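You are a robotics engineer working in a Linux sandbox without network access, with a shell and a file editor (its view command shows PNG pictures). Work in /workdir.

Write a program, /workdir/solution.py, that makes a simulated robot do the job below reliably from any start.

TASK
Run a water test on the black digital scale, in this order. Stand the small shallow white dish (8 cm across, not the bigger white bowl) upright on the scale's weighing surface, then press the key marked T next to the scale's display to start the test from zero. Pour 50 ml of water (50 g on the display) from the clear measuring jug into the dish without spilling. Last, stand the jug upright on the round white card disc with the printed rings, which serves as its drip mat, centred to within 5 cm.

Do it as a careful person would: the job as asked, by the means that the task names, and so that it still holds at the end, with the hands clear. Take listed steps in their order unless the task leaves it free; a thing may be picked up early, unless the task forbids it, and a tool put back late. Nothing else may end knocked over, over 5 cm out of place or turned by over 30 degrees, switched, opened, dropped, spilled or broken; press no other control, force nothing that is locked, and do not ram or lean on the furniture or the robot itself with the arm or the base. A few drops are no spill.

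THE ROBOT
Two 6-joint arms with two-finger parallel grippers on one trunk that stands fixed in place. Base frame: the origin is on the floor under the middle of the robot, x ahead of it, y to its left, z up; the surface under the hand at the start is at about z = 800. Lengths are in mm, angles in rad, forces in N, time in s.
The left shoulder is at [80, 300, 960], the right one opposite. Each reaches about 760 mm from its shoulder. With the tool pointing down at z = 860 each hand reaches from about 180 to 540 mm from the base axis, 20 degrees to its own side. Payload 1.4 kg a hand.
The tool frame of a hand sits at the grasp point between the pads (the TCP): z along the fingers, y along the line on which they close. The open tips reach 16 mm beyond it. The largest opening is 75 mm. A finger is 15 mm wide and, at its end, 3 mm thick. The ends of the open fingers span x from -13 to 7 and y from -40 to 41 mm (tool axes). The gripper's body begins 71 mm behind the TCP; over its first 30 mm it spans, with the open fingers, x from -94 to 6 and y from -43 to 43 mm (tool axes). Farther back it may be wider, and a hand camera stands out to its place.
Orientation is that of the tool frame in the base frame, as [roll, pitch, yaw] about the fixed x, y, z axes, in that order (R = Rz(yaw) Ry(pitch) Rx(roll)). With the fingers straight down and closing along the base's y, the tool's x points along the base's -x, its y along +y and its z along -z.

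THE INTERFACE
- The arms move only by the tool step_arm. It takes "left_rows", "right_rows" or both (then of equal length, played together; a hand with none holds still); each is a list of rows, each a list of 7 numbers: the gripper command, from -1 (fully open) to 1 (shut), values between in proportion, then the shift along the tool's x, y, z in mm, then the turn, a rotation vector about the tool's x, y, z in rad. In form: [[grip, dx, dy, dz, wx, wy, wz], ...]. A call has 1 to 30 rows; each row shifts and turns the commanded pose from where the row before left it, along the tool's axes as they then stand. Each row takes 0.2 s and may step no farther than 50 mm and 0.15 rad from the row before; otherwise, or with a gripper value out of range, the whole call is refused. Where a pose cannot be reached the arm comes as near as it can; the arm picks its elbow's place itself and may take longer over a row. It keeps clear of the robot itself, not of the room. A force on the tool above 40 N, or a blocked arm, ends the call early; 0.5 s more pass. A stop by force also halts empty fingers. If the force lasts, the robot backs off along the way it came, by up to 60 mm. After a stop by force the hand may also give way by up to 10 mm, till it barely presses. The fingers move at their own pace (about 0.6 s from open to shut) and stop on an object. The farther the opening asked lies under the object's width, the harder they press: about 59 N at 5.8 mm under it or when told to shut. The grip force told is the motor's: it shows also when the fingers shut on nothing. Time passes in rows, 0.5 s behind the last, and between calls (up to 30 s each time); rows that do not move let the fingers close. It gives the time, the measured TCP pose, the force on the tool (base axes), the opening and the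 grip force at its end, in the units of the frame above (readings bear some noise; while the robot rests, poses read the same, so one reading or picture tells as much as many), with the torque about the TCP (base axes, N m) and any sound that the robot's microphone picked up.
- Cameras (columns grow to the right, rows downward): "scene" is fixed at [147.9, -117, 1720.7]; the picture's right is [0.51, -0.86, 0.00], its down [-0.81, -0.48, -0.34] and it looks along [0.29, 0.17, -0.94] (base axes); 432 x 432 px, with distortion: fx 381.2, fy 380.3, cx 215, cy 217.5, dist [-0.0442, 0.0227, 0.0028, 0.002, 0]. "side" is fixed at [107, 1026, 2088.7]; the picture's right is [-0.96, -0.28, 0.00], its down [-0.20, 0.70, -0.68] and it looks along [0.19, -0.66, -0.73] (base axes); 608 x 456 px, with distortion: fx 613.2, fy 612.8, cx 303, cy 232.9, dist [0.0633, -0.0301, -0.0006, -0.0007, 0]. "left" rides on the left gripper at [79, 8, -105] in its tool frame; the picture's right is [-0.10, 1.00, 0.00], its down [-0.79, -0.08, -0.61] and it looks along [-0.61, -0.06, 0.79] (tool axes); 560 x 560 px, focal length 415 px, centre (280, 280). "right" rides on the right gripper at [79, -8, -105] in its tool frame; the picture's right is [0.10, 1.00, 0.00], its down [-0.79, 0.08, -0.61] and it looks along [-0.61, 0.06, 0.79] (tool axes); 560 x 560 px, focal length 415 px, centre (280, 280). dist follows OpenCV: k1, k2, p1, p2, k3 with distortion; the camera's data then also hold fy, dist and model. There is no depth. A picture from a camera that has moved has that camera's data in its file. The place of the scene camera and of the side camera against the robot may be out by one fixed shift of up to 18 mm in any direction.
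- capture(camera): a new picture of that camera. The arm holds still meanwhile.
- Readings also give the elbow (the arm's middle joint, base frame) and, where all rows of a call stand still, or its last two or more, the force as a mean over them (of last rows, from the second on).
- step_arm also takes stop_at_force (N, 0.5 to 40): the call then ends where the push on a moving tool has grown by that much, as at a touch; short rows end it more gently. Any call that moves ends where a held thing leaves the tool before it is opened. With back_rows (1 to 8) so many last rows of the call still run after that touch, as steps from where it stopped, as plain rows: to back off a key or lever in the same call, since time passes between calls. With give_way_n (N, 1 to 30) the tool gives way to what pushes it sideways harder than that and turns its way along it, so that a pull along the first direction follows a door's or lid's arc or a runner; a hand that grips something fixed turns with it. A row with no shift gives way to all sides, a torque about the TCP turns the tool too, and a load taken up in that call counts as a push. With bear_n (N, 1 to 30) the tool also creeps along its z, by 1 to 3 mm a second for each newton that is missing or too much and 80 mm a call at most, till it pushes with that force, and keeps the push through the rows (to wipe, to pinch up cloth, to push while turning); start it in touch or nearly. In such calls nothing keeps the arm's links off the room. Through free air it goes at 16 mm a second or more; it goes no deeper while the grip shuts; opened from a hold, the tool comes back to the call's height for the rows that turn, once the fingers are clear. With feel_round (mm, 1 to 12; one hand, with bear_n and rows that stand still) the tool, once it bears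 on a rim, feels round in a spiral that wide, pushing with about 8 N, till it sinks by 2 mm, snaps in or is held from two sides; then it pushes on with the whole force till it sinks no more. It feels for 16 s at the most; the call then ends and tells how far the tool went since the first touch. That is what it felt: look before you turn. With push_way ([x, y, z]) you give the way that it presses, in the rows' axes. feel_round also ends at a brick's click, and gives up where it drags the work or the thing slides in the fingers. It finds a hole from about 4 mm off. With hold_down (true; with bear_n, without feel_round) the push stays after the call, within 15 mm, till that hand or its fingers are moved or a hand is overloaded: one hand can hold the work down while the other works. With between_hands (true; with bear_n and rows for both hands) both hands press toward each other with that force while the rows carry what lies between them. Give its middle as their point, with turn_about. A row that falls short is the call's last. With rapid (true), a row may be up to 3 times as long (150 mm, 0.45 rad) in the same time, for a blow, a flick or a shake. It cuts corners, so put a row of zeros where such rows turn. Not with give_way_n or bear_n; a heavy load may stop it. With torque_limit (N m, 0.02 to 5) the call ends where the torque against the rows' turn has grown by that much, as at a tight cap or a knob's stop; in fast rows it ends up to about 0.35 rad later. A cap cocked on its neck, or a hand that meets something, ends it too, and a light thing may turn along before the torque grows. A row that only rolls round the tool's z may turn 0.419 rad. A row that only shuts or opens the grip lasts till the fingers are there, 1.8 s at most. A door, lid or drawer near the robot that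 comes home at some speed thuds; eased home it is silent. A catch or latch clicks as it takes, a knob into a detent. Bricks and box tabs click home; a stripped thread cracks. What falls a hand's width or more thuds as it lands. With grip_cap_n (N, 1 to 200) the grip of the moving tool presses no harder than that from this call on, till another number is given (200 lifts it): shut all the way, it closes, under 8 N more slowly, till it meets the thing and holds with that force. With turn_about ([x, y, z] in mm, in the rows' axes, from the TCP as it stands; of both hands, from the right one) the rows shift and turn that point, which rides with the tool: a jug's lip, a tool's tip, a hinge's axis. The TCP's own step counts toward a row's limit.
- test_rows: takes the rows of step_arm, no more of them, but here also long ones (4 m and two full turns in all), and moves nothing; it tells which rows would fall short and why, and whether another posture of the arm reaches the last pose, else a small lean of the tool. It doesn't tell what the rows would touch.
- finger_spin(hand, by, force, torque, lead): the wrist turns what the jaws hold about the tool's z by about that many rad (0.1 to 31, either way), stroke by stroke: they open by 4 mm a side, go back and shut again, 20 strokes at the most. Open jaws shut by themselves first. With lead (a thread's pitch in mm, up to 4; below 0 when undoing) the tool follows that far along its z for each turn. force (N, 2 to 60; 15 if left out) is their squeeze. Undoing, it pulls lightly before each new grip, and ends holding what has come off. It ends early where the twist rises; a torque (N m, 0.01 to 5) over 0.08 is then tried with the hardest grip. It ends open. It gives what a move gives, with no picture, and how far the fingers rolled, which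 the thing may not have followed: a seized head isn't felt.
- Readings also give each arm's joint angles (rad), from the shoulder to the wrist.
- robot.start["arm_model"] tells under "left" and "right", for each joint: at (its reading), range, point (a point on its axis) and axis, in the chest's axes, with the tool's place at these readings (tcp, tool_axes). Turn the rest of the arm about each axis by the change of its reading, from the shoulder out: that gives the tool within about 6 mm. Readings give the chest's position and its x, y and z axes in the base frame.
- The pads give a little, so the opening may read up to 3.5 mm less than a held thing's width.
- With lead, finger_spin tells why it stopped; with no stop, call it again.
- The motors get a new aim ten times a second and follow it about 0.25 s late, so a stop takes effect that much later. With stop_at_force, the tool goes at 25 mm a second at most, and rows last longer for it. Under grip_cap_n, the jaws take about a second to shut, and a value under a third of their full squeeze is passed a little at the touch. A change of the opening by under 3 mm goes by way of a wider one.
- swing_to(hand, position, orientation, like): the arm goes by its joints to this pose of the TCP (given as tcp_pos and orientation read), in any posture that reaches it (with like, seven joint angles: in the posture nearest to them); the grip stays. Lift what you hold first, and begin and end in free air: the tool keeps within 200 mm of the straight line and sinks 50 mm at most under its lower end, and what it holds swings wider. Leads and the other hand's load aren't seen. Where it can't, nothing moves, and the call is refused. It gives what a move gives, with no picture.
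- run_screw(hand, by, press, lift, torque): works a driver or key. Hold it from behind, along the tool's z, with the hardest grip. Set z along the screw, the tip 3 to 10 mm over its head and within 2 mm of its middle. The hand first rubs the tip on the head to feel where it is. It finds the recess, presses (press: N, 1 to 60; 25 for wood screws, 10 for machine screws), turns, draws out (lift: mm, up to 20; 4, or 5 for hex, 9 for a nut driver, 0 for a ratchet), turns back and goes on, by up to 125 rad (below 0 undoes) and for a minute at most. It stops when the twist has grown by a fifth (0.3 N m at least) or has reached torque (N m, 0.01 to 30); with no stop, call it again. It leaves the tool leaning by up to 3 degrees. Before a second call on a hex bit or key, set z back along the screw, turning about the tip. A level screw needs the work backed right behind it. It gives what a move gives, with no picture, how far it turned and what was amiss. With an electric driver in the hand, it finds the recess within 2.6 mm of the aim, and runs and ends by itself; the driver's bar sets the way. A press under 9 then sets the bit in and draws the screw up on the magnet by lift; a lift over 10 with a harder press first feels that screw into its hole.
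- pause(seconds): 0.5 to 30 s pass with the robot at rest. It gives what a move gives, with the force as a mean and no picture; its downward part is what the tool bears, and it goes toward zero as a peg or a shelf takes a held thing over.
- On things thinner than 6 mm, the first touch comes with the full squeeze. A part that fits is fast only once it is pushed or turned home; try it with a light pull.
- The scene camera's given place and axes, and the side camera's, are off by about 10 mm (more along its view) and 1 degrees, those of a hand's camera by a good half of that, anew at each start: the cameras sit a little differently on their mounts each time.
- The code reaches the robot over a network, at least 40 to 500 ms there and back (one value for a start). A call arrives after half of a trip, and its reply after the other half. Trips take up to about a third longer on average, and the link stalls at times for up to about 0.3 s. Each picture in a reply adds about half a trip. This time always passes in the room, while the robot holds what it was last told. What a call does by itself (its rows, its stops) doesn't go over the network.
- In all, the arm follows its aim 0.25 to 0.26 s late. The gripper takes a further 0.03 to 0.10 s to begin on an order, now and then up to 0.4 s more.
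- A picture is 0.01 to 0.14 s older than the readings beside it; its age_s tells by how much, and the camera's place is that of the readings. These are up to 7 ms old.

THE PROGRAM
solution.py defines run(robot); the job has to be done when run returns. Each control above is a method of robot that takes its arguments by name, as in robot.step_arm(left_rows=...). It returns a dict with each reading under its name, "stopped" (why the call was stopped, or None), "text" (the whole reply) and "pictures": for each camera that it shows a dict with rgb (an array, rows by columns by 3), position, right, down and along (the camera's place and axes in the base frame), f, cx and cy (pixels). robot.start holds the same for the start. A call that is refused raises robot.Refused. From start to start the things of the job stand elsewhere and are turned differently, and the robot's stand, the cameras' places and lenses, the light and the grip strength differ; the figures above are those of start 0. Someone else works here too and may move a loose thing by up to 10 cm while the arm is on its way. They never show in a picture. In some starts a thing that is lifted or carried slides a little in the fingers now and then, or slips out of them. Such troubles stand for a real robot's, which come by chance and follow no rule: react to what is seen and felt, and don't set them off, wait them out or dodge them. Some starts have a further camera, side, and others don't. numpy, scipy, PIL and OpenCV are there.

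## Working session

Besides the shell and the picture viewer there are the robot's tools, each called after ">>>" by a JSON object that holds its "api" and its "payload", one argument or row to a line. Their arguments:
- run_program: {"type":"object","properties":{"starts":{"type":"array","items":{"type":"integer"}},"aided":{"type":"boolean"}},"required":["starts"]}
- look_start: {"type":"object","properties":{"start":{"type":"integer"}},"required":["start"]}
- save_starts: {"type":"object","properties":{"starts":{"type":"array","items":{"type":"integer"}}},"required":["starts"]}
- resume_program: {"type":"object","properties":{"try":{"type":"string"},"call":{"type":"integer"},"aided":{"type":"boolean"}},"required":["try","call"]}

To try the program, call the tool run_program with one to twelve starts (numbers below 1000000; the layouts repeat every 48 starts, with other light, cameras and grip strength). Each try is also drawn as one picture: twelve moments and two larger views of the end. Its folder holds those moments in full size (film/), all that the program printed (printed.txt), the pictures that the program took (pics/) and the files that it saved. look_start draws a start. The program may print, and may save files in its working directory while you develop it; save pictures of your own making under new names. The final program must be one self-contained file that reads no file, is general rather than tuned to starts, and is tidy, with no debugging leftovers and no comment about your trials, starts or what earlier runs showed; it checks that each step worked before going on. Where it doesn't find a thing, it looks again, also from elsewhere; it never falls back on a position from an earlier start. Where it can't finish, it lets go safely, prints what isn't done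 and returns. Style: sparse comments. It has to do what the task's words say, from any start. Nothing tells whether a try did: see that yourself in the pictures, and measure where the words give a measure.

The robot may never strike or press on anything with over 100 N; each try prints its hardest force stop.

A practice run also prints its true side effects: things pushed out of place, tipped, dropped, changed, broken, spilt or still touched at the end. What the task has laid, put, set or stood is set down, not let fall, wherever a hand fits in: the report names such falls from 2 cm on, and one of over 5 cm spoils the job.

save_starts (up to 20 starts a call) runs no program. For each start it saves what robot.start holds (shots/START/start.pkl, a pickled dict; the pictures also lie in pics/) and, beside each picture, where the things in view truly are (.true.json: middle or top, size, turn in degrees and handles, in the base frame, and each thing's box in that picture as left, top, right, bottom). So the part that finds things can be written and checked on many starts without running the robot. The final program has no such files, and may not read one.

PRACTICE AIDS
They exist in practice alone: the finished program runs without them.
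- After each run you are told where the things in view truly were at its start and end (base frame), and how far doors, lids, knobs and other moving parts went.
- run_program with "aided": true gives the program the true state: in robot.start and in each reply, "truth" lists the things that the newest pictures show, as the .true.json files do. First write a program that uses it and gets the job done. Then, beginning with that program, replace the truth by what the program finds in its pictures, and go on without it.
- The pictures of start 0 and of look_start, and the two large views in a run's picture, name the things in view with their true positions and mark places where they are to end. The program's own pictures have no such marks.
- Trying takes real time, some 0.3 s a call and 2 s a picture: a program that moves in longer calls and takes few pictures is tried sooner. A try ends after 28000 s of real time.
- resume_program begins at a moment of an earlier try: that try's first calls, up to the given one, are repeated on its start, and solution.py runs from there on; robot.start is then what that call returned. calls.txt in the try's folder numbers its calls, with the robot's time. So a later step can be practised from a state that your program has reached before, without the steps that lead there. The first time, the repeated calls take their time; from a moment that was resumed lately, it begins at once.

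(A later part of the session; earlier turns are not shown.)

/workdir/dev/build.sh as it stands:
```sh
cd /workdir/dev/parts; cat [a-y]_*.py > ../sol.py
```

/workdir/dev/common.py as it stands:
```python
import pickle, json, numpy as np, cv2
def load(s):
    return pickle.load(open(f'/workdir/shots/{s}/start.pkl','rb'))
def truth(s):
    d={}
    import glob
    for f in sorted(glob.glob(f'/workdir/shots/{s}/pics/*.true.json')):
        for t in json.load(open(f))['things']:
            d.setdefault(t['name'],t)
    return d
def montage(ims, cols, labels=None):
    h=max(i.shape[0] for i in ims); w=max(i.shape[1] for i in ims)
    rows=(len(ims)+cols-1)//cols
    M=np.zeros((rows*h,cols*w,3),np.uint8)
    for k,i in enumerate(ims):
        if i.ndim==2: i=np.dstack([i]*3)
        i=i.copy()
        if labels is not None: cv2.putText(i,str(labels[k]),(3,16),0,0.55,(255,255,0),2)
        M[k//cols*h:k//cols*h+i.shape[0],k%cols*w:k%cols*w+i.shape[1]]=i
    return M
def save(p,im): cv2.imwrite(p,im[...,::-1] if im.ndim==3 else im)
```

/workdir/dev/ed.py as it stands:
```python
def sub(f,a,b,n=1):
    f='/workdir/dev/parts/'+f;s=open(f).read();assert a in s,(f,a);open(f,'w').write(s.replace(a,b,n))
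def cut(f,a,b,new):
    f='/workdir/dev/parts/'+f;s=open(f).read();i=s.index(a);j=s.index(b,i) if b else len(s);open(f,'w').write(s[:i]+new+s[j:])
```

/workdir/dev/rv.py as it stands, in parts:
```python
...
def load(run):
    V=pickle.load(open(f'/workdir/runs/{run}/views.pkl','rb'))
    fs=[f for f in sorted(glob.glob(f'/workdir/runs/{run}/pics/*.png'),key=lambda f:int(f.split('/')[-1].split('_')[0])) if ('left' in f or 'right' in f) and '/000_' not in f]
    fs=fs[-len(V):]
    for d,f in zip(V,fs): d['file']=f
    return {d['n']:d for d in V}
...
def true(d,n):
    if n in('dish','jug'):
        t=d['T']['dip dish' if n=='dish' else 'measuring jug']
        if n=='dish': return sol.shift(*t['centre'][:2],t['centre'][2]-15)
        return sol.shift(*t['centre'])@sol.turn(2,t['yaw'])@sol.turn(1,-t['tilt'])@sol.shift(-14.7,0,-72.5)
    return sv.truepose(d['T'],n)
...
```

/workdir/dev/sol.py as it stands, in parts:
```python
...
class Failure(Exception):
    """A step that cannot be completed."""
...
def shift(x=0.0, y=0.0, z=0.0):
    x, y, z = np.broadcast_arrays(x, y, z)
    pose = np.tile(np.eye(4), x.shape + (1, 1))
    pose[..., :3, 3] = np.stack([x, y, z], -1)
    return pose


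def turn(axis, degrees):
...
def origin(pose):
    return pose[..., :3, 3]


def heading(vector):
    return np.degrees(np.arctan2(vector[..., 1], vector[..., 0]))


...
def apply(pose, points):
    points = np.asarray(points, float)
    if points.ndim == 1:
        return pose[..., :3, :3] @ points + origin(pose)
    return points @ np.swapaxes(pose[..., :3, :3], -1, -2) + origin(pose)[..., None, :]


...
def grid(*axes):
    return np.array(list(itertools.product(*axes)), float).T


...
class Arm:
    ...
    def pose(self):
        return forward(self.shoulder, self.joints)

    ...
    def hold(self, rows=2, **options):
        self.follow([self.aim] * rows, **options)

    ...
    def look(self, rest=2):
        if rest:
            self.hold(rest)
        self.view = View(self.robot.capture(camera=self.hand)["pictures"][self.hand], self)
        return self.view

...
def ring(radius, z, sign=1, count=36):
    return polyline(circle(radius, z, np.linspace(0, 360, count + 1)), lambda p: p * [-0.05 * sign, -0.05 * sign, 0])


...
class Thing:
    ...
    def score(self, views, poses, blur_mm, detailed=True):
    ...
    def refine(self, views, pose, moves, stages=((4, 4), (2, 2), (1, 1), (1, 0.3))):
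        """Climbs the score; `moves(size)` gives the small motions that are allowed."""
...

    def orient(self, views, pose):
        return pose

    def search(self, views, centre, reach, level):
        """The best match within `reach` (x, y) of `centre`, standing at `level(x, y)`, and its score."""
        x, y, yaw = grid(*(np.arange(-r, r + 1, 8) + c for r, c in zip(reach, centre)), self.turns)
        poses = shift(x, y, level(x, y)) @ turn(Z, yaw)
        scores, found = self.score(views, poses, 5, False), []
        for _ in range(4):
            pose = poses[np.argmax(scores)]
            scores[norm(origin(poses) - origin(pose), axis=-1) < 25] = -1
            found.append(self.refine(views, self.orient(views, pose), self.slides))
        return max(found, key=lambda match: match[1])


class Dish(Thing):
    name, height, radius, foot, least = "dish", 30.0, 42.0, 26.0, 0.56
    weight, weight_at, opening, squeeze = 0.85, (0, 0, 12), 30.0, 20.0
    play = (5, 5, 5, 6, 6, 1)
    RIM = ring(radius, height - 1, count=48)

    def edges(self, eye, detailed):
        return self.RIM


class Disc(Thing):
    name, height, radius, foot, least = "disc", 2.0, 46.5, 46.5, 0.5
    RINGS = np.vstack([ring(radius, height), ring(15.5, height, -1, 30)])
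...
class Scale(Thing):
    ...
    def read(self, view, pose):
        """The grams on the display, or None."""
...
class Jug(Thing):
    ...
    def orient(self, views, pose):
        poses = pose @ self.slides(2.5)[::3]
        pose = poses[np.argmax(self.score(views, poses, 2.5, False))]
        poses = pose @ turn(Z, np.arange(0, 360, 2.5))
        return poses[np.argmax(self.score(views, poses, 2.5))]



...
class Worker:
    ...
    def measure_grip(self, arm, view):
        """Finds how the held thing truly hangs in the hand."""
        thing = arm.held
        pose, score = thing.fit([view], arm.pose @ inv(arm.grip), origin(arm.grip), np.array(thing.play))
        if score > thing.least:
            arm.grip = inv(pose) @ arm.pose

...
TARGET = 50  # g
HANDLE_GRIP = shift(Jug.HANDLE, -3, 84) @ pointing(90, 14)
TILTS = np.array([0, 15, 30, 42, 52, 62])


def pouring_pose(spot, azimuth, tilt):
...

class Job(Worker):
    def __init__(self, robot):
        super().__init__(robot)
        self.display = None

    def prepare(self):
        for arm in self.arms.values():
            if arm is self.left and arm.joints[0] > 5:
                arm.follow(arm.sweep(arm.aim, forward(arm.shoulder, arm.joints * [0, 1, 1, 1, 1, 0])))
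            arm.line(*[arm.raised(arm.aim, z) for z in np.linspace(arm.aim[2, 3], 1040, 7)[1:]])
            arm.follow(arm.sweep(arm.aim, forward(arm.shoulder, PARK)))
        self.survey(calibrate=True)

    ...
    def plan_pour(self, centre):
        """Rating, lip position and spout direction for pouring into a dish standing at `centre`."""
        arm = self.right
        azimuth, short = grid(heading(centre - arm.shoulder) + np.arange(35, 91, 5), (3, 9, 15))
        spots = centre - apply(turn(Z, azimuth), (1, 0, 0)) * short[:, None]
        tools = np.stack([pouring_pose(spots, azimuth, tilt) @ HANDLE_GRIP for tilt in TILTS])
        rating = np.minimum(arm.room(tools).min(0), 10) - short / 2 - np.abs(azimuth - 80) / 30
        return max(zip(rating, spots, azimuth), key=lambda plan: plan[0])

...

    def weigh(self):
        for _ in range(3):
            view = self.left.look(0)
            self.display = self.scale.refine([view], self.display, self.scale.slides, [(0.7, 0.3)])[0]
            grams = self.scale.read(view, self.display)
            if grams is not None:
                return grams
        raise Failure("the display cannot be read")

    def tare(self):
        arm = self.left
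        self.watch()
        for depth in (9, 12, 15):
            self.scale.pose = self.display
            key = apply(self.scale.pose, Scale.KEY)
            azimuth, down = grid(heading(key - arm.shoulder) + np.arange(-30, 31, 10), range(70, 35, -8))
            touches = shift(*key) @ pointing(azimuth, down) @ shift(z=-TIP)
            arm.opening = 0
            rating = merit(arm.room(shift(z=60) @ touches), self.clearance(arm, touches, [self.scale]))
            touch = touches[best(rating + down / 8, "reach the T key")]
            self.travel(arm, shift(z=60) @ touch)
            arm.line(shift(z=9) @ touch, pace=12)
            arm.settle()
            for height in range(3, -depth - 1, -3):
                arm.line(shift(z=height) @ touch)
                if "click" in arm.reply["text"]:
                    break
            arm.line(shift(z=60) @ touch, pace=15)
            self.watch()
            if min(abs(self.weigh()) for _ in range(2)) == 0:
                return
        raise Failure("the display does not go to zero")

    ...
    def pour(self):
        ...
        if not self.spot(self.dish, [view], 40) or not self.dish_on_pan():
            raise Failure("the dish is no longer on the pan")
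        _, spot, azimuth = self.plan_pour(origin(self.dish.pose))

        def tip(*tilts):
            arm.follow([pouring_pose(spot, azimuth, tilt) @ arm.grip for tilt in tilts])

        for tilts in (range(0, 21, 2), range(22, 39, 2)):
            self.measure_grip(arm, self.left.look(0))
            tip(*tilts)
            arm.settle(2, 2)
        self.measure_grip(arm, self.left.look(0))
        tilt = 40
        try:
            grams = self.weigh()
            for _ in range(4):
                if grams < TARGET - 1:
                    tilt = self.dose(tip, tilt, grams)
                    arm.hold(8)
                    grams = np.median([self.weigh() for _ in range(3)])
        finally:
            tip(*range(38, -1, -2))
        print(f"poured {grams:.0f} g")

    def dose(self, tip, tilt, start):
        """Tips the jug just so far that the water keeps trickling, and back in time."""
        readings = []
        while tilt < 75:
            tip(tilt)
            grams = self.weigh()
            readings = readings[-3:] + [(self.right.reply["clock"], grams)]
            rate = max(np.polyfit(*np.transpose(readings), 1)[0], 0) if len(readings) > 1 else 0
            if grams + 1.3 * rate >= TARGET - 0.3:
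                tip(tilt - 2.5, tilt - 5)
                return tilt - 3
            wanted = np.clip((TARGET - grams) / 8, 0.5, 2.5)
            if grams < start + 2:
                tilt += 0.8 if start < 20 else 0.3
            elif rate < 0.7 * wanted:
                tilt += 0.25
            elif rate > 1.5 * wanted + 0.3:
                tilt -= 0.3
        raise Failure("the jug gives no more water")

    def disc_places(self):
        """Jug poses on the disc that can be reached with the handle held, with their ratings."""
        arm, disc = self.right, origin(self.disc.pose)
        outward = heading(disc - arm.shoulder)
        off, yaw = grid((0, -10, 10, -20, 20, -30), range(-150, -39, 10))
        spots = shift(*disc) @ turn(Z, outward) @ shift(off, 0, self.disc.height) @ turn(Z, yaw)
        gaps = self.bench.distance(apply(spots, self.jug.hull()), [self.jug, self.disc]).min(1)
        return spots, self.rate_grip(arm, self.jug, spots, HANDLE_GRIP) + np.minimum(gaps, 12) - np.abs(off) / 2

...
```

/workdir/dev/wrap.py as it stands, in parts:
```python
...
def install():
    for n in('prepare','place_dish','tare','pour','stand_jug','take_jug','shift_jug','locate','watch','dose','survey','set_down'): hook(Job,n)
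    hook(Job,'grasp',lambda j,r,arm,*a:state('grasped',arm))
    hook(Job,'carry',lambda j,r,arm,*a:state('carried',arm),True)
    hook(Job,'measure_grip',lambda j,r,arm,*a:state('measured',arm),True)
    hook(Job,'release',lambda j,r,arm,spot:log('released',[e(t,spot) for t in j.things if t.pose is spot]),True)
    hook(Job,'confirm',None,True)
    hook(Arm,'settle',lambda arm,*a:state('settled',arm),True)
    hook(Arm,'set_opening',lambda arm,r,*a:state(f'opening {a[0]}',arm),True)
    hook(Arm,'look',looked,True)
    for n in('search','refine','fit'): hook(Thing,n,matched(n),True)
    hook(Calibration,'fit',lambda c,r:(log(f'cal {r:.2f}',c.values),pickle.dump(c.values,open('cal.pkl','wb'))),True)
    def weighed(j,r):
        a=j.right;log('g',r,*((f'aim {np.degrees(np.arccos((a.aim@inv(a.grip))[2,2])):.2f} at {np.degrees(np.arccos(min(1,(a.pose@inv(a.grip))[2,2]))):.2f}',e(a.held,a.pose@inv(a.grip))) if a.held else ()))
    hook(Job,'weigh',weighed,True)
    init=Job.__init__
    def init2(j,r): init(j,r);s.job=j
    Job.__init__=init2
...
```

View /workdir/dev/m.png

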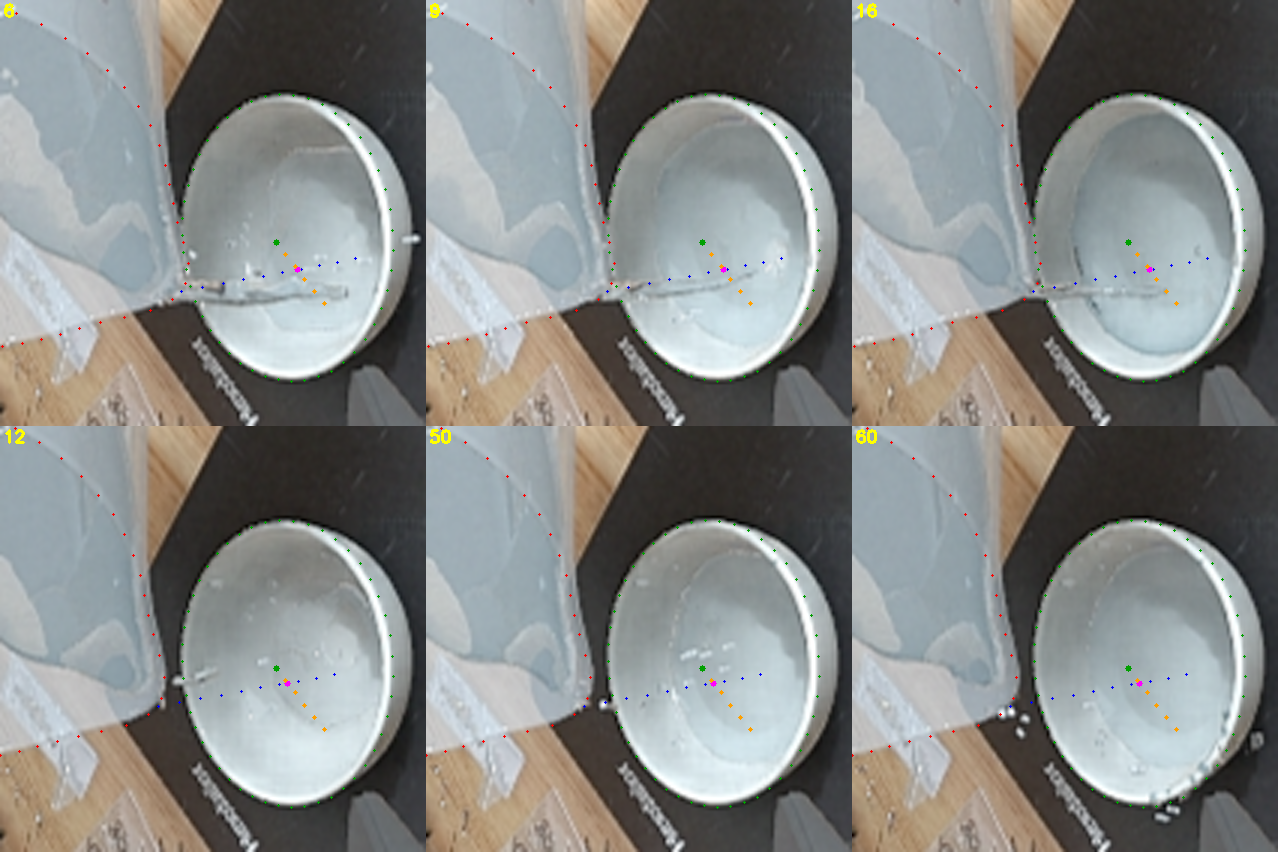

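```bash
cd /workdir/dev; python - <<'E'
from ed import *
f='g_job.py'
sub(f,'''TILTS = np.array([0, 15, 30, 42, 52, 62])
''','''TILTS = np.array([0, 15, 30, 42, 52, 62])
GRAMS_A_DEGREE = 20
''')
sub(f,'''class Job(Worker):
    def __init__(self, robot):
        super().__init__(robot)
        self.display = None
''','''def draining_time(head, grams):
    """Seconds till so many grams have run out. `head` grams stand above the lip, which acts as a weir."""
    return 63 * (max(head - grams, 0.5) ** -0.5 - max(head, 1) ** -0.5) if head > grams else np.inf


class Job(Worker):
    def __init__(self, robot):
        super().__init__(robot)
        self.display = None
        self.grams, self.dry_tilt, self.cycles = 0, 40, []
''')
sub(f,'''azimuth, short = grid(heading(centre - arm.shoulder) + np.arange(35, 91, 5), (3, 9, 15))
        spots = centre - apply(turn(Z, azimuth), (1, 0, 0)) * short[:, None]''','''azimuth, short = grid(heading(centre - arm.shoulder) + np.arange(35, 91, 5), (0, 4, 8, 12))
        spots = centre + apply(turn(Z, azimuth), (1, 0, 0)) * (4 - short[:, None])''')
cut(f,'    def weigh(self):','    def tare(self):','''    def weigh(self, low=0, high=999):
        for _ in range(4):
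            view = self.left.look(0)
            self.display = self.scale.refine([view], self.display, self.scale.slides, [(0.7, 0.3)])[0]
            grams = self.scale.read(view, self.display)
            if grams is not None and low <= grams <= high:
                return grams
        raise Failure("the display cannot be read")

''')
cut(f,'        self.measure_grip(arm, self.left.look(0))\n        tilt = 40','    def disc_places','''        self.measure_grip(arm, self.left.look(0))
        try:
            self.grams = self.weigh(self.grams - 3, self.grams + 60)
            for _ in range(3):
                if self.grams < TARGET - 2:
                    self.dose(tip)
                    arm.hold(8)
                    self.grams = int(np.median([self.weigh(self.grams - 3) for _ in range(3)]))
        finally:
            if arm.gap > 1.5:
                tip(*np.arange(self.dry_tilt - 4, 0, -2), 0)

    def dose(self, tip):
        """Keeps a steady stream going, since a trickle scatters, and tips the jug back in time."""
        arm, tilt, start = self.right, self.dry_tilt, self.grams
        pace = 1.0 if start < 25 else 0.5
        tip(tilt - 2, tilt - 1, tilt)
        while self.grams < start + 2:
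            tilt, clock = tilt + pace, arm.reply["clock"]
            if tilt > TILTS[-1] + 4:
                raise Failure("no water reaches the dish")
            tip(tilt)
            self.cycles.append(arm.reply["clock"] - clock)
            self.grams = self.weigh(start - 2, start + 40)
        period = max(0.6 * (np.median(self.cycles) - 0.7), 0.1)  # s from picture to picture
        lag, needed = 0.7 + period, 1 + int(np.ceil(0.8 / period))
        head, readings = 22 * pace, [self.grams]
        for _ in range(300):
            self.dry_tilt, missing = tilt - 3, TARGET - self.grams
            wait = draining_time(head, missing) - lag
            if wait < period:
                return tip(*[tilt] * round(max(wait, 0) / 0.2), tilt - 3, tilt - 6)
            wanted = min(missing + 16, 40)
            if draining_time(wanted, missing) < lag + 1 + 2 * period:
                wanted = missing + 8
            if len(readings) >= needed and head < wanted - 7 and tilt < TILTS[-1] + 4:
                tilt += (wanted - head) / GRAMS_A_DEGREE
                tip(tilt)
                head, readings = wanted, []
            last, self.grams = self.grams, self.weigh(self.grams - 2, self.grams + 40)
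            head, readings = head - (self.grams - last), readings[2 - 2 * needed:] + [self.grams]
            if len(readings) >= needed:
                rate = max(np.polyfit(period * np.arange(len(readings)), readings, 1)[0], 0)
                head = 10 * rate ** (2 / 3) - (readings[-1] - readings[0]) / 2
        raise Failure("the jug gives no more water")

''')
E
sh build.sh; cat > ../solution.py <<'E'
import sys; sys.path.insert(0,'/workdir/dev')
from wrap import run
E
cat > simdose.py <<'E'
"toy check of the dosing logic"
import sol,numpy as np
def trial(seed):
    r=np.random.default_rng(seed);trip=r.uniform(.04,.5)+.03;onset=r.uniform(51,55);k=r.uniform(.8,1.2);gpd=r.uniform(17,23)
    class S: t=0;tilt=38;g=0;cmd=[(0,38)];hist=[0.];slow=0;peak=0
    def adv(dt):
        end=S.t+dt
        while S.t<end:
            S.t+=.02;c=[x for t,x in S.cmd if t<=S.t-.25][-1]
            if abs(c-S.tilt)>.4: S.tilt=c+np.sign(c-S.tilt)*r.uniform(-.1,.3)
            h=gpd*(S.tilt-onset)-S.g;q=max(k*(h/10)**1.5,.8) if h>0 else 0;S.g+=q*.02;S.hist.append(S.g);S.slow+=.02*(0<q<1.8);S.peak=max(S.peak,q)
    def half(): adv(trip/2*(1+r.exponential(.2))+(r.random()<.03)*r.uniform(0,.3))
    class A:
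        reply={'clock':0}
    def tip(*t):
        half()
        for x in t: S.cmd.append((S.t+.1,x));adv(.2)
        adv(.5);A.reply={'clock':S.t};half()
    class J(sol.Job):
        def __init__(j): j.right=A;j.grams,j.dry_tilt,j.cycles=0,40,[]
        def weigh(j,*a):
            half();g=round(S.hist[max(len(S.hist)-1-int((.3+r.uniform(.01,.14))/.02),0)]+r.normal(0,.25));half();half();adv(.05);return max(g,0)
    j=J();n=0
    for _ in range(3):
        if j.grams<48: j.dose(tip);adv(2);j.grams=j.weigh();n+=1
    return trip,j.grams,n,S.slow,S.peak
R=np.array([trial(s) for s in range(400)])
for lo,hi in((0,.2),(.2,.35),(.35,.6)):
    a=R[(R[:,0]>lo)&(R[:,0]<=hi)];print(lo,np.percentile(a[:,1],[0,5,25,50,75,95,100]),'topups',(a[:,2]>1).mean().round(2),'trickle',np.percentile(a[:,3],[50,95]).round(1),'peak',np.percentile(a[:,4],[50,95]).round(1))
E
python simdose.py
```

```text
Traceback (most recent call last):
  File "/workdir/dev/simdose.py", line 27, in <module>
    R=np.array([trial(s) for s in range(400)])
                ~~~~~^^^
  File "/workdir/dev/simdose.py", line 25, in trial
    if j.grams<48: j.dose(tip);adv(2);j.grams=j.weigh();n+=1
                   ~~~~~~^^^^^
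  File "/workdir/dev/sol.py", line 1260, in dose
    tip(tilt - 2, tilt - 1, tilt)
    ~~~^^^^^^^^^^^^^^^^^^^^^^^^^^
  File "/workdir/dev/simdose.py", line 16, in tip
    half()
    ~~~~^^
  File "/workdir/dev/simdose.py", line 12, in half
    def half(): adv(trip/2*(1+r.exponential(.2))+(r.random()<.03)*r.uniform(0,.3))
                ~~~^^^^^^^^^^^^^^^^^^^^^^^^^^^^^^^^^^^^^^^^^^^^^^^^^^^^^^^^^^^^^^^
  File "/workdir/dev/simdose.py", line 9, in adv
    S.t+=.02;c=[x for t,x in S.cmd if t<=S.t-.25][-1]
               ~~~~~~~~~~~~~~~~~~~~~~~~~~~~~~~~~~^^^^
IndexError: list index out of range
```

```bash
cd /workdir/dev; sed -i 's/cmd=\[(0,38)\]/cmd=[(-1,38)]/' simdose.py; python simdose.py
```

```text
0 [48.  49.  49.  50.  51.  51.2 54. ] topups 0.01 trickle [1.3 4.2] peak [ 8.7 11.7]
0.2 [48. 49. 50. 50. 51. 53. 54.] topups 0.0 trickle [1.8 6.8] peak [ 7.8 10.1]
0.35 [48. 48. 49. 50. 51. 53. 57.] topups 0.01 trickle [ 3.1 10. ] peak [ 7.4 10. ]
```

```bash
cd /workdir/dev; python - <<'E'
from ed import *
f='g_job.py'
sub(f,'''    return 63 * (max(head - grams, 0.5) ** -0.5 - max(head, 1) ** -0.5) if head > grams else np.inf
''','''    return 63 * (max(head - grams, 0.01) ** -0.5 - max(head, 1) ** -0.5) if grams > 0 else 0.0
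''')
E
sh build.sh; python simdose.py; cat > lg.py <<'E'
"lg.py run [from] : condensed log"
import sys,re,glob
for r in sys.argv[1:]:
    r,_,k=r.partition(':')
    for d in sorted(glob.glob(f'/workdir/runs/{r}*')):
        print('==',d.split('/')[-1],open(d+'/printed.txt').read().strip().replace('\n',' | '))
        G=[];on=not k
        for l in open(d+'/log.txt'):
            w=l.split()
            if len(w)>2 and w[2]==k: on=True
            if not on: continue
            if len(w)>3 and w[2]=='g': G.append(w[3]+('@'+w[7][:4] if len(w)>7 and (not G or w[7]!=last) else ''));last=w[7] if len(w)>7 else '';continue
            if G: print('    g',' '.join(G));G=[]
            if len(w)>2 and w[2] in('settled','opening','refine','measured','watch'): continue
            print(re.sub(r'\[ +','[',re.sub(r'(?<=\S) +',' ',l.rstrip()))[:170])
E
```

```text
0 [48.  49.  49.  50.  51.  51.2 54. ] topups 0.01 trickle [1.3 4.2] peak [ 8.7 11.7]
0.2 [48. 49. 50. 50. 51. 53. 54.] topups 0.0 trickle [1.8 6.8] peak [ 7.8 10.1]
0.35 [48. 48. 49. 50. 51. 53. 57.] topups 0.01 trickle [ 3.1 10. ] peak [ 7.4 10. ]
```

>>> {"api": "run_program", "payload": {
  "starts": [1,2,4],
  "aided": true
}}

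```text
start 1: the program ran to its end; ended at 259 s after 165 calls; force stops 0; side effects: jug is still touched; picture: runs/022_start1/film.png
truly, at the start (base frame, mm): dip dish middle [405.0, 281.0, 815.0], turned -5.0 degrees; kitchen scale pan top [658.0, 90.0, 818.0], turned -90.0 degrees; kitchen scale tare button middle [554.0, 35.0, 819.0], slid to -0.0 (shut 0.0, open 2.0); measuring jug middle [479.0, -221.0, 872.0], turned 59.0 degrees; braiding disc middle [719.0, -103.0, 801.0], turned 177.0 degrees; gift box lid middle [645.0, 305.0, 824.0], turned -86.0 degrees; gift box middle [645.0, 305.0, 815.0], turned -86.0 degrees; spray bottle middle [405.0, 575.0, 935.0], turned -180.0 degrees; sponge middle [515.0, 575.0, 816.0]; spray bottle trigger middle [442.0, 575.0, 1025.0], turned to -0.0 degrees (shut 0.0, open 20.0); silver bangle middle [645.0, 480.0, 804.0], turned -90.0 degrees; kitchen scale middle [640.0, 90.0, 809.0], turned -90.0 degrees; resin pendant middle [713.0, 423.0, 803.0], turned -30.0 degrees; copper wire reel middle [740.0, 335.0, 810.0], turned -90.0 degrees; silver ring middle [715.0, 480.0, 803.0], turned -90.0 degrees; steel bench block middle [645.0, -520.0, 810.0], turned -85.0 degrees
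truly, at the end (base frame, mm): dip dish middle [655.0, 91.0, 833.0], turned -40.0 degrees; kitchen scale pan top [658.0, 90.0, 818.0], turned -90.0 degrees; kitchen scale tare button middle [554.0, 35.0, 819.0], slid to -0.0 (shut 0.0, open 2.0); measuring jug middle [628.0, -39.0, 900.0], turned -101.0 degrees; braiding disc middle [719.0, -103.0, 801.0], turned 177.0 degrees; crimp bead packet middle [795.0, -96.0, 802.0], turned -90.0 degrees; kitchen scale middle [640.0, 90.0, 809.0], turned -90.0 degrees; eye pin bag middle [818.0, -158.0, 801.0], turned -90.0 degrees; drop earring middle [820.0, -70.0, 806.0], turned -90.0 degrees; crimp tube packet middle [803.0, -18.0, 804.0], turned -90.0 degrees; toggle bar middle [831.0, -101.0, 802.0], turned -90.0 degrees; dark bracelet last link middle [845.0, -117.0, 802.0], turned to -0.0 degrees (shut 0.0, open 100.0); earring hook middle [842.0, -78.0, 801.0], turned to 0.0 degrees (shut 0.0, open 80.0); dark bracelet tenth link middle [852.0, -96.0, 801.0], turned to -0.0 degrees (shut 0.0, open 100.0); cord hank middle [857.0, -149.0, 807.0], turned -90.0 degrees; crystal bead earring middle [848.0, -51.0, 802.0], turned -90.0 degrees
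truly, parts that move: kitchen scale tare button slides from 0 (shut) to 2 (open) mm: -0 at the start, -0 to 1.7 on the way, -0 at the end; spray bottle trigger turns from 0 (shut) to 20 (open) degrees: -0 at the start, -0 to -0 on the way, -0 at the end; tweezer leg turns from 0 (shut) to 8 (open) degrees: -0 at the start, -0 to -0 on the way, -0 at the end; amber bracelet second link turns from 0 (shut) to 100 (open) degrees: -0 at the start, -0 to -0 on the way, -0 at the end; green bag zip turns from 0 (shut) to 80 (open) degrees: -0 at the start, -0 to -0 on the way, -0 at the end; eye pin bag zip turns from 0 (shut) to 80 (open) degrees: -0 at the start, -0 to -0 on the way, -0 at the end; dark bracelet last link turns from 0 (shut) to 100 (open) degrees: -0 at the start, -0 to -0 on the way, -0 at the end; earring hook turns from 0 (shut) to 80 (open) degrees: 0 at the start, 0 to 0 on the way, 0 at the end
CRASH

start 2: the program ran to its end; ended at 352 s after 193 calls; force stops 0; side effects: jug is still touched; picture: runs/022_start2/film.png
truly, at the start (base frame, mm): dip dish middle [471.0, 299.0, 815.0], turned -52.0 degrees; kitchen scale pan top [608.0, 90.0, 818.0], turned -90.0 degrees; kitchen scale tare button middle [504.0, 35.0, 819.0], slid to -0.0 (shut 0.0, open 2.0); measuring jug middle [363.0, -81.0, 872.0], turned 126.0 degrees; braiding disc middle [582.0, -212.0, 801.0], turned -45.0 degrees; spray bottle middle [355.0, 575.0, 935.0], turned -180.0 degrees; spray bottle trigger middle [392.0, 575.0, 1025.0], turned to -0.0 degrees (shut 0.0, open 20.0); sponge middle [465.0, 575.0, 816.0]; steel bench block middle [595.0, -520.0, 810.0], turned -85.0 degrees; bead bowl middle [745.0, -360.0, 826.0], turned -90.0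 degrees; copper blank middle [665.0, -525.0, 801.0], turned -90.0 degrees; leather tag middle [712.0, -474.0, 801.0], turned -96.0 degrees; silver bangle middle [595.0, 480.0, 804.0], turned -90.0 degrees; eye pin bag middle [768.0, -158.0, 801.0], turned -90.0 degrees; chasing hammer middle [323.0, -747.0, 812.0], turned 88.0 degrees; leather tag middle [750.0, -470.0, 801.0], turned -82.0 degrees
truly, at the end (base frame, mm): dip dish middle [605.0, 91.0, 833.0], turned -72.0 degrees; kitchen scale pan top [608.0, 90.0, 818.0], turned -90.0 degrees; kitchen scale tare button middle [504.0, 35.0, 819.0], slid to -0.0 (shut 0.0, open 2.0); measuring jug middle [578.0, -39.0, 909.0], turned -100.0 degrees; braiding disc middle [582.0, -212.0, 801.0], turned -45.0 degrees; crimp bead packet middle [745.0, -96.0, 802.0], turned -90.0 degrees; eye pin bag middle [768.0, -158.0, 801.0], turned -90.0 degrees; kitchen scale middle [590.0, 90.0, 809.0], turned -90.0 degrees; drop earring middle [770.0, -70.0, 806.0], turned -90.0 degrees; crimp tube packet middle [753.0, -18.0, 804.0], turned -90.0 degrees; toggle bar middle [781.0, -101.0, 802.0], turned -90.0 degrees; gift box lid middle [595.0, 305.0, 824.0], turned -86.0 degrees; dark bracelet last link middle [795.0, -117.0, 802.0], turned to -0.0 degrees (shut 0.0, open 100.0); cord hank middle [807.0, -149.0, 807.0], turned -90.0 degrees; green zip bag middle [812.0, -159.0, 807.0], turned -90.0 degrees; gift box middle [595.0, 305.0, 815.0], turned -86.0 degrees
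truly, parts that move: kitchen scale tare button slides from 0 (shut) to 2 (open) mm: -0 at the start, -0 to 0.9 on the way, -0 at the end; spray bottle trigger turns from 0 (shut) to 20 (open) degrees: -0 at the start, -0 to -0 on the way, -0 at the end; tweezer leg turns from 0 (shut) to 8 (open) degrees: -0 at the start, -0 to -0 on the way, -0 at the end; eye pin bag zip turns from 0 (shut) to 80 (open) degrees: -0 at the start, -0 to -0 on the way, -0 at the end; head pin bag zip turns from 0 (shut) to 80 (open) degrees: -0 at the start, -0 to -0 on the way, -0 at the end; amber bracelet first link turns from 0 (shut) to 100 (open) degrees: -0 at the start, -0 to -0 on the way, -0 at the end; amber bracelet second link turns from 0 (shut) to 100 (open) degrees: -0 at the start, -0 to -0 on the way, -0 at the end; green bag zip turns from 0 (shut) to 80 (open) degrees: -0 at the start, -0 to -0 on the way, -0 at the end
CRASH

start 4: the program ran to its end; ended at 174 s after 105 calls; force stops 0; side effects: none; picture: runs/022_start4/film.png
truly, at the start (base frame, mm): dip dish middle [442.0, 139.0, 815.0], turned 120.0 degrees; kitchen scale pan top [658.0, 40.0, 818.0], turned -90.0 degrees; kitchen scale tare button middle [554.0, -15.0, 819.0], slid to -0.0 (shut 0.0, open 2.0); measuring jug middle [415.0, -113.0, 872.0], turned 113.0 degrees; braiding disc middle [622.0, -121.0, 801.0], turned -90.0 degrees; spray bottle middle [405.0, 525.0, 935.0], turned -180.0 degrees; gift box lid middle [645.0, 255.0, 824.0], turned -86.0 degrees; gift box middle [645.0, 255.0, 815.0], turned -86.0 degrees; resin pendant middle [713.0, 373.0, 803.0], turned -30.0 degrees; copper wire reel middle [740.0, 285.0, 810.0], turned -90.0 degrees;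 kitchen scale middle [640.0, 40.0, 809.0], turned -90.0 degrees; steel bench block middle [645.0, -570.0, 810.0], turned -85.0 degrees; bead bowl middle [795.0, -410.0, 826.0], turned -90.0 degrees; copper blank middle [715.0, -575.0, 801.0], turned -90.0 degrees; crimp bead packet middle [795.0, -146.0, 802.0], turned -90.0 degrees; leather tag middle [762.0, -524.0, 801.0], turned -96.0 degrees
truly, at the end (base frame, mm): dip dish middle [656.0, 40.0, 833.0], turned 98.0 degrees; kitchen scale pan top [658.0, 40.0, 818.0], turned -90.0 degrees; kitchen scale tare button middle [554.0, -15.0, 819.0], slid to -0.0 (shut 0.0, open 2.0); measuring jug middle [415.0, -113.0, 872.0], turned 113.0 degrees; braiding disc middle [622.0, -121.0, 801.0], turned -90.0 degrees; spray bottle middle [405.0, 525.0, 935.0], turned -180.0 degrees
truly, parts that move: kitchen scale tare button slides from 0 (shut) to 2 (open) mm: -0 at the start, -0 to -0 on the way, -0 at the end; tweezer leg turns from 0 (shut) to 8 (open) degrees: -0 at the start, -0 to -0 on the way, -0 at the end; amber bracelet second link turns from 0 (shut) to 100 (open) degrees: -0 at the start, -0 to -0 on the way, -0 at the end
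standing the dish on the scale: there is no room to take the dish
standing the dish on the scale: there is no room to take the dish
standing the dish on the scale: there is no room to take the dish
standing the dish on the scale: there is no room to take the dish
standing the dish on the scale: there is no room to take the dish
standing the dish on the scale: there is no room to take the dish
standing the dish on the scale: there is no room to take the dish
standing the dish on the scale: there is no room to take the dish
not done: standing the dish on the scale, pressing T, pouring 50 g, standing the jug on its mat
```

```bash
cd /workdir/dev; python lg.py 022_start1:pour 022_start2:pour | cut -c1-200; python lg.py 022_start4 | head -40
```

```text
== 022_start1 CRASH
 139.4 #92 pour
 139.4 #92 take_jug
 145.0 #93 locate right jug
 152.8 #99 search jug 0.60 err [-1. -1.1 0.5] tilt 0/0 yaw 1
 152.8 #99 shift_jug
 152.8 #99 grasp right jug left
 181.4 #119 grasped off [-3.3 1.8 0.8] [0.1 0.7 -0.2] gap 3.5 held err [-5.7 1. -0.2] tilt 1/1 yaw 2 [800.0, 948.0]
 181.4 #119 set_down right
 191.2 #121 carried off [-0.8 1.8 2.4] [0.2 -0.3 0.1] gap 3.5 held err [-1.1 3. 1.3] tilt 0/1 yaw 3 [815.0, 962.0]
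 199.8 #126 released ['err [-2.5 0.8 0.5] tilt 0/0 yaw 2']
 199.8 #126 locate right jug
 207.8 #132 search jug 0.56 err [-0.1 0. 0.5] tilt 0/0 yaw 0
 207.8 #132 grasp right jug left
 234.8 #152 grasped off [-0.3 0.2 1.3] [1. 0.5 0. ] gap 9.8 held err [1.5 0.4 2.2] tilt 1/1 yaw -1 [800.0, 947.0]
 241.0 #153 carried off [1.8 0.8 4.8] [0.5 -0.7 0.2] gap 9.8 held err [1.2 -1.3 -0.8] tilt 1/1 yaw -2 [835.0, 985.0]
 246.0 #156 search scale 0.90 err [-1.8 -1.3 -0.1]
 246.0 #156 search dish 0.70 err [-0.9 -2.1 0. ] tilt 0/0
 246.0 #157 fit jug 0.43 err [-1.4 -1.8 1.5] tilt 2/1 yaw -3
 250.2 #160 fit jug 0.47 err [-2. 2.2 1.5] tilt 19/20 yaw -0
 253.7 #163 fit jug 0.39 err [-0.5 -0.5 0.6] tilt 37/39 yaw -1
 258.6 #165 CRASH Traceback (most recent call last):
  File "/workdir/dev/wrap.py", line 93, in run
    try: sol.run(Proxy(robot))
         ~~~~~~~^^^^^^^^^^^^^^
  File "/workdir/dev/sol.py", line 1332, in run
    steps[0][0]()
    ~~~~~~~~~~~^^
  File "/workdir/dev/wrap.py", line 40, in g
    try: r=f(self,*a,**k)
           ~^^^^^^^^^^^^^
  File "/workdir/dev/sol.py", line 1246, in pour
    self.grams = self.weigh(self.grams - 3, self.grams + 60)
                 ~~~~~~~~~~^^^^^^^^^^^^^^^^^^^^^^^^^^^^^^^^^
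  File "/workdir/dev/wrap.py", line 45, in g
    if after: after(self,r,*a)
              ~~~~~^^^^^^^^^^^
TypeError: install.<locals>.weighed() takes 2 positional arguments but 4 were given

 258.6 #165 END
== 022_start2 CRASH
 164.2 #96 pour
 164.2 #96 take_jug
 170.6 #97 locate right jug
 180.5 #103 search jug 0.55 err [-1.2 0.6 0.5] tilt 0/0 yaw 1
 180.5 #103 shift_jug
 180.5 #103 grasp right jug left
 211.0 #121 grasped off [0.2 -0.5 0.3] [-0.2 -0.5 -0.3] gap 4.8 held err [-1.5 -3.3 -0.8] tilt 1/1 yaw -3 [800.0, 948.0]
 211.0 #121 set_down right
 220.5 #123 carried off [-0.6 0.5 7. ] [0.3 -0.5 0.1] gap 4.8 held err [-6.9 -3.8 0.3] tilt 1/3 yaw -3 [816.0, 970.0]
 229.6 #128 released ['err [-7.8 -4.5 0.5] tilt 0/0 yaw -4']
 229.6 #128 locate right jug
 242.3 #134 search jug 0.50 err [-2.2 0.5 0.5] tilt 0/0 yaw -0
 242.3 #134 shift_jug
 242.3 #134 grasp right jug left
 268.9 #151 grasped off [-2.7 1.6 -2.5] [0.6 0.8 -0.2] gap 4.8 held err [-7.4 -1.1 -2. ] tilt 1/1 yaw 4 [800.0, 946.0]
 268.9 #151 set_down right
 275.6 #152 carried off [2.6 1.9 1. ] [0.6 -0.4 -0.1] gap 4.8 held err [-5.8 4.4 -1.8] tilt 1/2 yaw 3 [814.0, 965.0]
 284.7 #157 released ['err [-4.9 6. 0.5] tilt 0/0 yaw 4']
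 284.7 #157 locate right jug
 295.7 #163 search jug 0.54 err [-1.5 0.4 0.5] tilt 0/0 yaw 1
 295.7 #163 grasp right jug left
 322.3 #180 grasped off [-1. 1.2 -1.6] [0.3 0.8 -0.1] gap 9.8 held err [-1.6 1.8 -0.9] tilt 1/1 yaw 0 [799.0, 947.0]
 331.4 #182 carried off [-0.9 -1.5 6.4] [0.3 -0.6 0.1] gap 9.7 held err [-1.2 -0.2 -2.5] tilt 1/2 yaw -1 [837.0, 989.0]
 338.1 #185 search scale 0.83 err [-3.6 1.4 0.1]
 338.1 #185 search dish 0.77 err [-3.9 1.9 0. ] tilt 0/0
 338.1 #186 fit jug 0.54 err [-1.7 1. -2.4] tilt 3/2 yaw -0
 343.2 #189 fit jug 0.47 err [-1.8 0.4 -2.7] tilt 20/20 yaw 0
 346.4 #191 fit jug 0.42 err [-0.4 -0.7 -4.3] tilt 38/39 yaw 1
 352.1 #193 CRASH Traceback (most recent call last):
  File "/workdir/dev/wrap.py", line 93, in run
    try: sol.run(Proxy(robot))
         ~~~~~~~^^^^^^^^^^^^^^
  File "/workdir/dev/sol.py", line 1332, in run
    steps[0][0]()
    ~~~~~~~~~~~^^
  File "/workdir/dev/wrap.py", line 40, in g
    try: r=f(self,*a,**k)
           ~^^^^^^^^^^^^^
  File "/workdir/dev/sol.py", line 1246, in pour
    self.grams = self.weigh(self.grams - 3, self.grams + 60)
                 ~~~~~~~~~~^^^^^^^^^^^^^^^^^^^^^^^^^^^^^^^^^
  File "/workdir/dev/wrap.py", line 45, in g
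    if after: after(self,r,*a)
              ~~~~~^^^^^^^^^^^
TypeError: install.<locals>.weighed() takes 2 positional arguments but 4 were given

 352.1 #193 END
== 022_start4 standing the dish on the scale: there is no room to take the dish | standing the dish on the scale: there is no room to take the dish | standing the dish on the scale: there is no room to take the dish | standing the dish on the scale: there is no room to take the dish | standing the dish on the scale: there is no room to take the dish | standing the dish on the scale: there is no room to take the dish | standing the dish on the scale: there is no room to take the dish | standing the dish on the scale: there is no room to take the dish | not done: standing the dish on the scale, pressing T, pouring 50 g, standing the jug on its mat
   0.0 #0 prepare
  14.4 #4 survey
  76.5 #48 cal 0.69 [0.1 -0.1 -0.1 -1.8 1.3 1.8 5.7 3.1 0.3 0.5 -0.4 -0. 0.1 0.2 -2.1 0. -0.2 -0.1 -0.7 -0.1 2.3 -1. 7. 4.2 0.2 0.1 0.1 -0.1 -0.2 -1.4]
  76.5 #49 search scale 0.89 err [1.4 -7. -0.2]
  76.5 #49 search scale 0.74 err [-2.7 -1.4 -0.3]
  76.5 #49 search dish 0.82 err [2. -8. 0.] tilt 0/0
  76.5 #49 search dish 0.78 err [-1.4 -0.7 0. ] tilt 0/0
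  76.5 #49 search disc 0.83 err [2.7 -5.3 0. ] tilt 0/0
  76.5 #49 search disc 0.83 err [-3. -1.3 0. ] tilt 0/0
  76.5 #49 search jug 0.35 err [4.8 -7.2 0.5] tilt 0/0 yaw 3
  76.5 #49 search jug 0.47 err [-0.5 -0.1 0.5] tilt 0/0 yaw 1
  76.5 #49 place_dish
  76.5 #49 locate left dish
 104.0 #52 search dish 0.80 err [-1.4 -1.7 0. ] tilt 0/0
 104.0 #52 grasp left dish left
 123.5 #67 grasped off [0.7 -0.4 2.2] [-0.1 -0.2 0. ] gap 7.9 held err [-2.7 -2.1 -1.7] tilt 0/7 [797.0, 842.0]
 129.3 #68 carried off [-2.1 -1.6 8.1] [-0.2 -0.6 -0.1] gap 7.9 held err [-3.3 -0.3 -4.2] tilt 11/18 [836.0, 901.0]
 130.4 #70 fit dish 0.66 err [-4.1 -2.1 -0.5] tilt 18/18
 130.4 #70 set_down left
 132.8 #71 carried off [0.3 -1.6 9.3] [-0.7 -0.8 -0.2] gap 7.9 held err [-3.9 -2.5 -1.2] tilt 15/17 [833.0, 895.0]
 138.3 #76 MOVED dip dish [655.0, 42.0, 839.0] 102.0 -> [659.0, 39.0, 833.0] 99.0 0
 140.3 #77 MOVED dip dish [659.0, 39.0, 833.0] 99.0 -> [656.0, 40.0, 833.0] 98.0 0
 142.9 #77 released ['err [-4.2 1.2 5.8] tilt 14/0']
 142.9 #77 locate left dish
 146.1 #80 search dish 0.84 err [-44.4 -125.8 -18. ] tilt 0/0
 149.1 #83 search dish 0.83 err [-42.7 -135.5 -18. ] tilt 0/0
 149.1 #83 FAIL there is no room to take the dish
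 149.1 #83 place_dish
 149.1 #83 locate left dish
 151.8 #86 search dish 0.83 err [-43.4 -137.8 -18. ] tilt 0/0
 151.8 #86 FAIL there is no room to take the dish
 151.8 #86 place_dish
 151.8 #86 locate left dish
 154.5 #89 search dish 0.83 err [-43.7 -137.8 -18. ] tilt 0/0
 154.5 #89 FAIL there is no room to take the dish
 154.5 #89 place_dish
 154.5 #89 locate left dish
 157.2 #92 search dish 0.84 err [-43.7 -137.5 -18. ] tilt 0/0
 157.2 #92 FAIL there is no room to take the dish
```

```bash
cd /workdir/dev; sed -i 's/def weighed(j,r):/def weighed(j,r,*_):/' wrap.py; python rv.py 2 560 none 022_start4:80,83
```

```text
(no output)
```

View /workdir/dev/m.png

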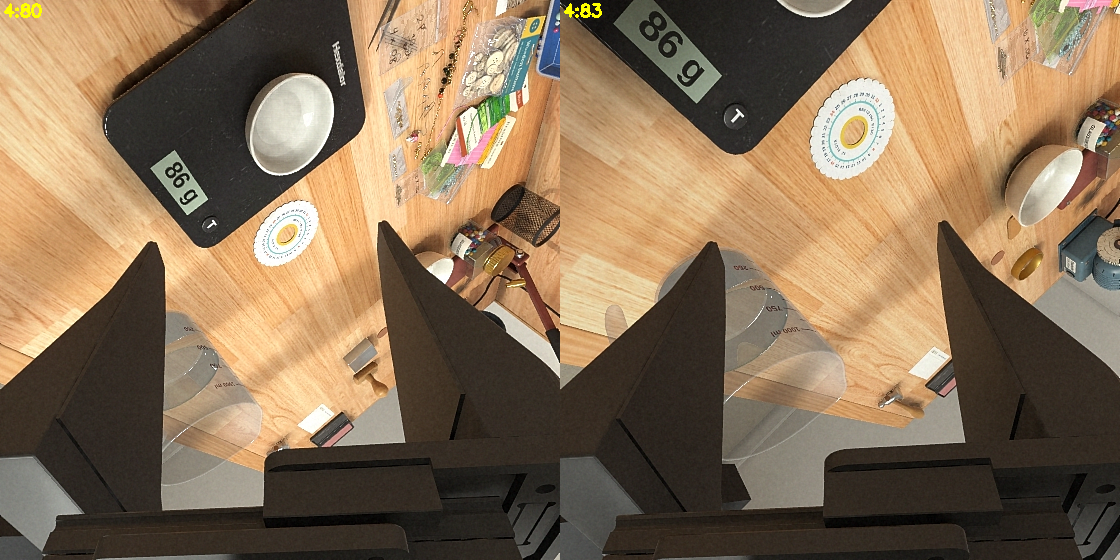

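```bash
cd /workdir/dev; python - <<'E'
from ed import *
f='d_things.py'
sub(f,'''    def orient(self, views, pose):
        return pose

''','''    def orient(self, views, pose):
        return pose

    def doubt(self, views, pose):
        return 0.0

''')
sub(f,'''            found.append(self.refine(views, self.orient(views, pose), self.slides))
''','''            pose, score = self.refine(views, self.orient(views, pose), self.slides)
            found.append((pose, score - self.doubt(views, pose)))
''')
sub(f,'''class Dish(Thing):''','''class Hub(Thing):
    """The disc's yellow middle, as it shows where the disc is taken for the dish's rim."""

    height = 29.0
    RING = ring(14, height, -1, 30)

    def edges(self, eye, detailed):
        return self.RING


class Dish(Thing):''')
sub(f,'''        return self.RIM
''','''        return self.RIM

    def doubt(self, views, pose):
        return max(Hub().score(views, pose[None], 2.5)[0] - 0.25, 0)
''')
E
sh build.sh; cat > t.py <<'E'
import rv,sol,numpy as np,glob
from sol import *
np.set_printoptions(precision=2,suppress=True,linewidth=200)
for run in ('022_start4','022_start1','022_start2','018_start9'):
    V=rv.load(run);out=[];fal=[]
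    for n,d in V.items():
        if n<49 or 'pour' in d['stack'] and 'watch' not in d['stack'] or n>90 and run[-1]=='4': continue
        v=rv.view(d);P=rv.true(d,'dish');D=Dish()
        p,s=D.refine([v],P,D.slides)
        if s>.5: out.append((s,Hub().score([v],p[None],2.5)[0]))
        c=np.array(d['T']['braiding disc']['centre']);e=origin(v.camera);q=e+(c-e)*(e[2]-829)/(e[2]-802)
        p,s=D.refine([v],shift(q[0],q[1],800),D.slides)
        if s>.5: fal.append((s,Hub().score([v],p[None],2.5)[0]))
    print(run);print(np.array(out).T);print(np.array(fal).T)
E
python t.py
```

```text
022_start4
[[ 0.8   0.8   0.8   0.69  0.77  0.53  0.8 ]
 [-0.02 -0.06 -0.12  0.05 -0.07 -0.3  -0.12]]
[[0.84 0.84 0.83 0.83 0.83]
 [0.86 0.88 0.89 0.89 0.89]]
022_start1
[[ 0.78  0.82  0.82  0.8   0.76  0.54  0.75  0.78  0.74  0.74  0.74  0.7 ]
 [ 0.02  0.02 -0.01 -0.09 -0.01 -0.32 -0.06 -0.09 -0.03 -0.03 -0.04 -0.01]]
[[0.72 0.82 0.8  0.79 0.79 0.79]
 [0.82 0.88 0.87 0.87 0.87 0.87]]
022_start2
[[ 0.78  0.8   0.82  0.81  0.78  0.62  0.76  0.7   0.71  0.71  0.71  0.77]
 [ 0.06  0.   -0.02 -0.1  -0.01 -0.12 -0.03  0.2  -0.07 -0.07 -0.07 -0.02]]
[[0.7  0.7  0.7 ]
 [0.85 0.85 0.85]]
018_start9
[[ 0.82  0.84  0.8   0.75  0.78  0.64  0.79  0.75  0.74  0.73  0.74  0.75]
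 [ 0.04 -0.07 -0.16  0.01 -0.1  -0.07 -0.04 -0.09 -0.06 -0.05 -0.06 -0.  ]]
[[0.58 0.79 0.73 0.72 0.74]
 [0.41 0.86 0.86 0.85 0.86]]
```

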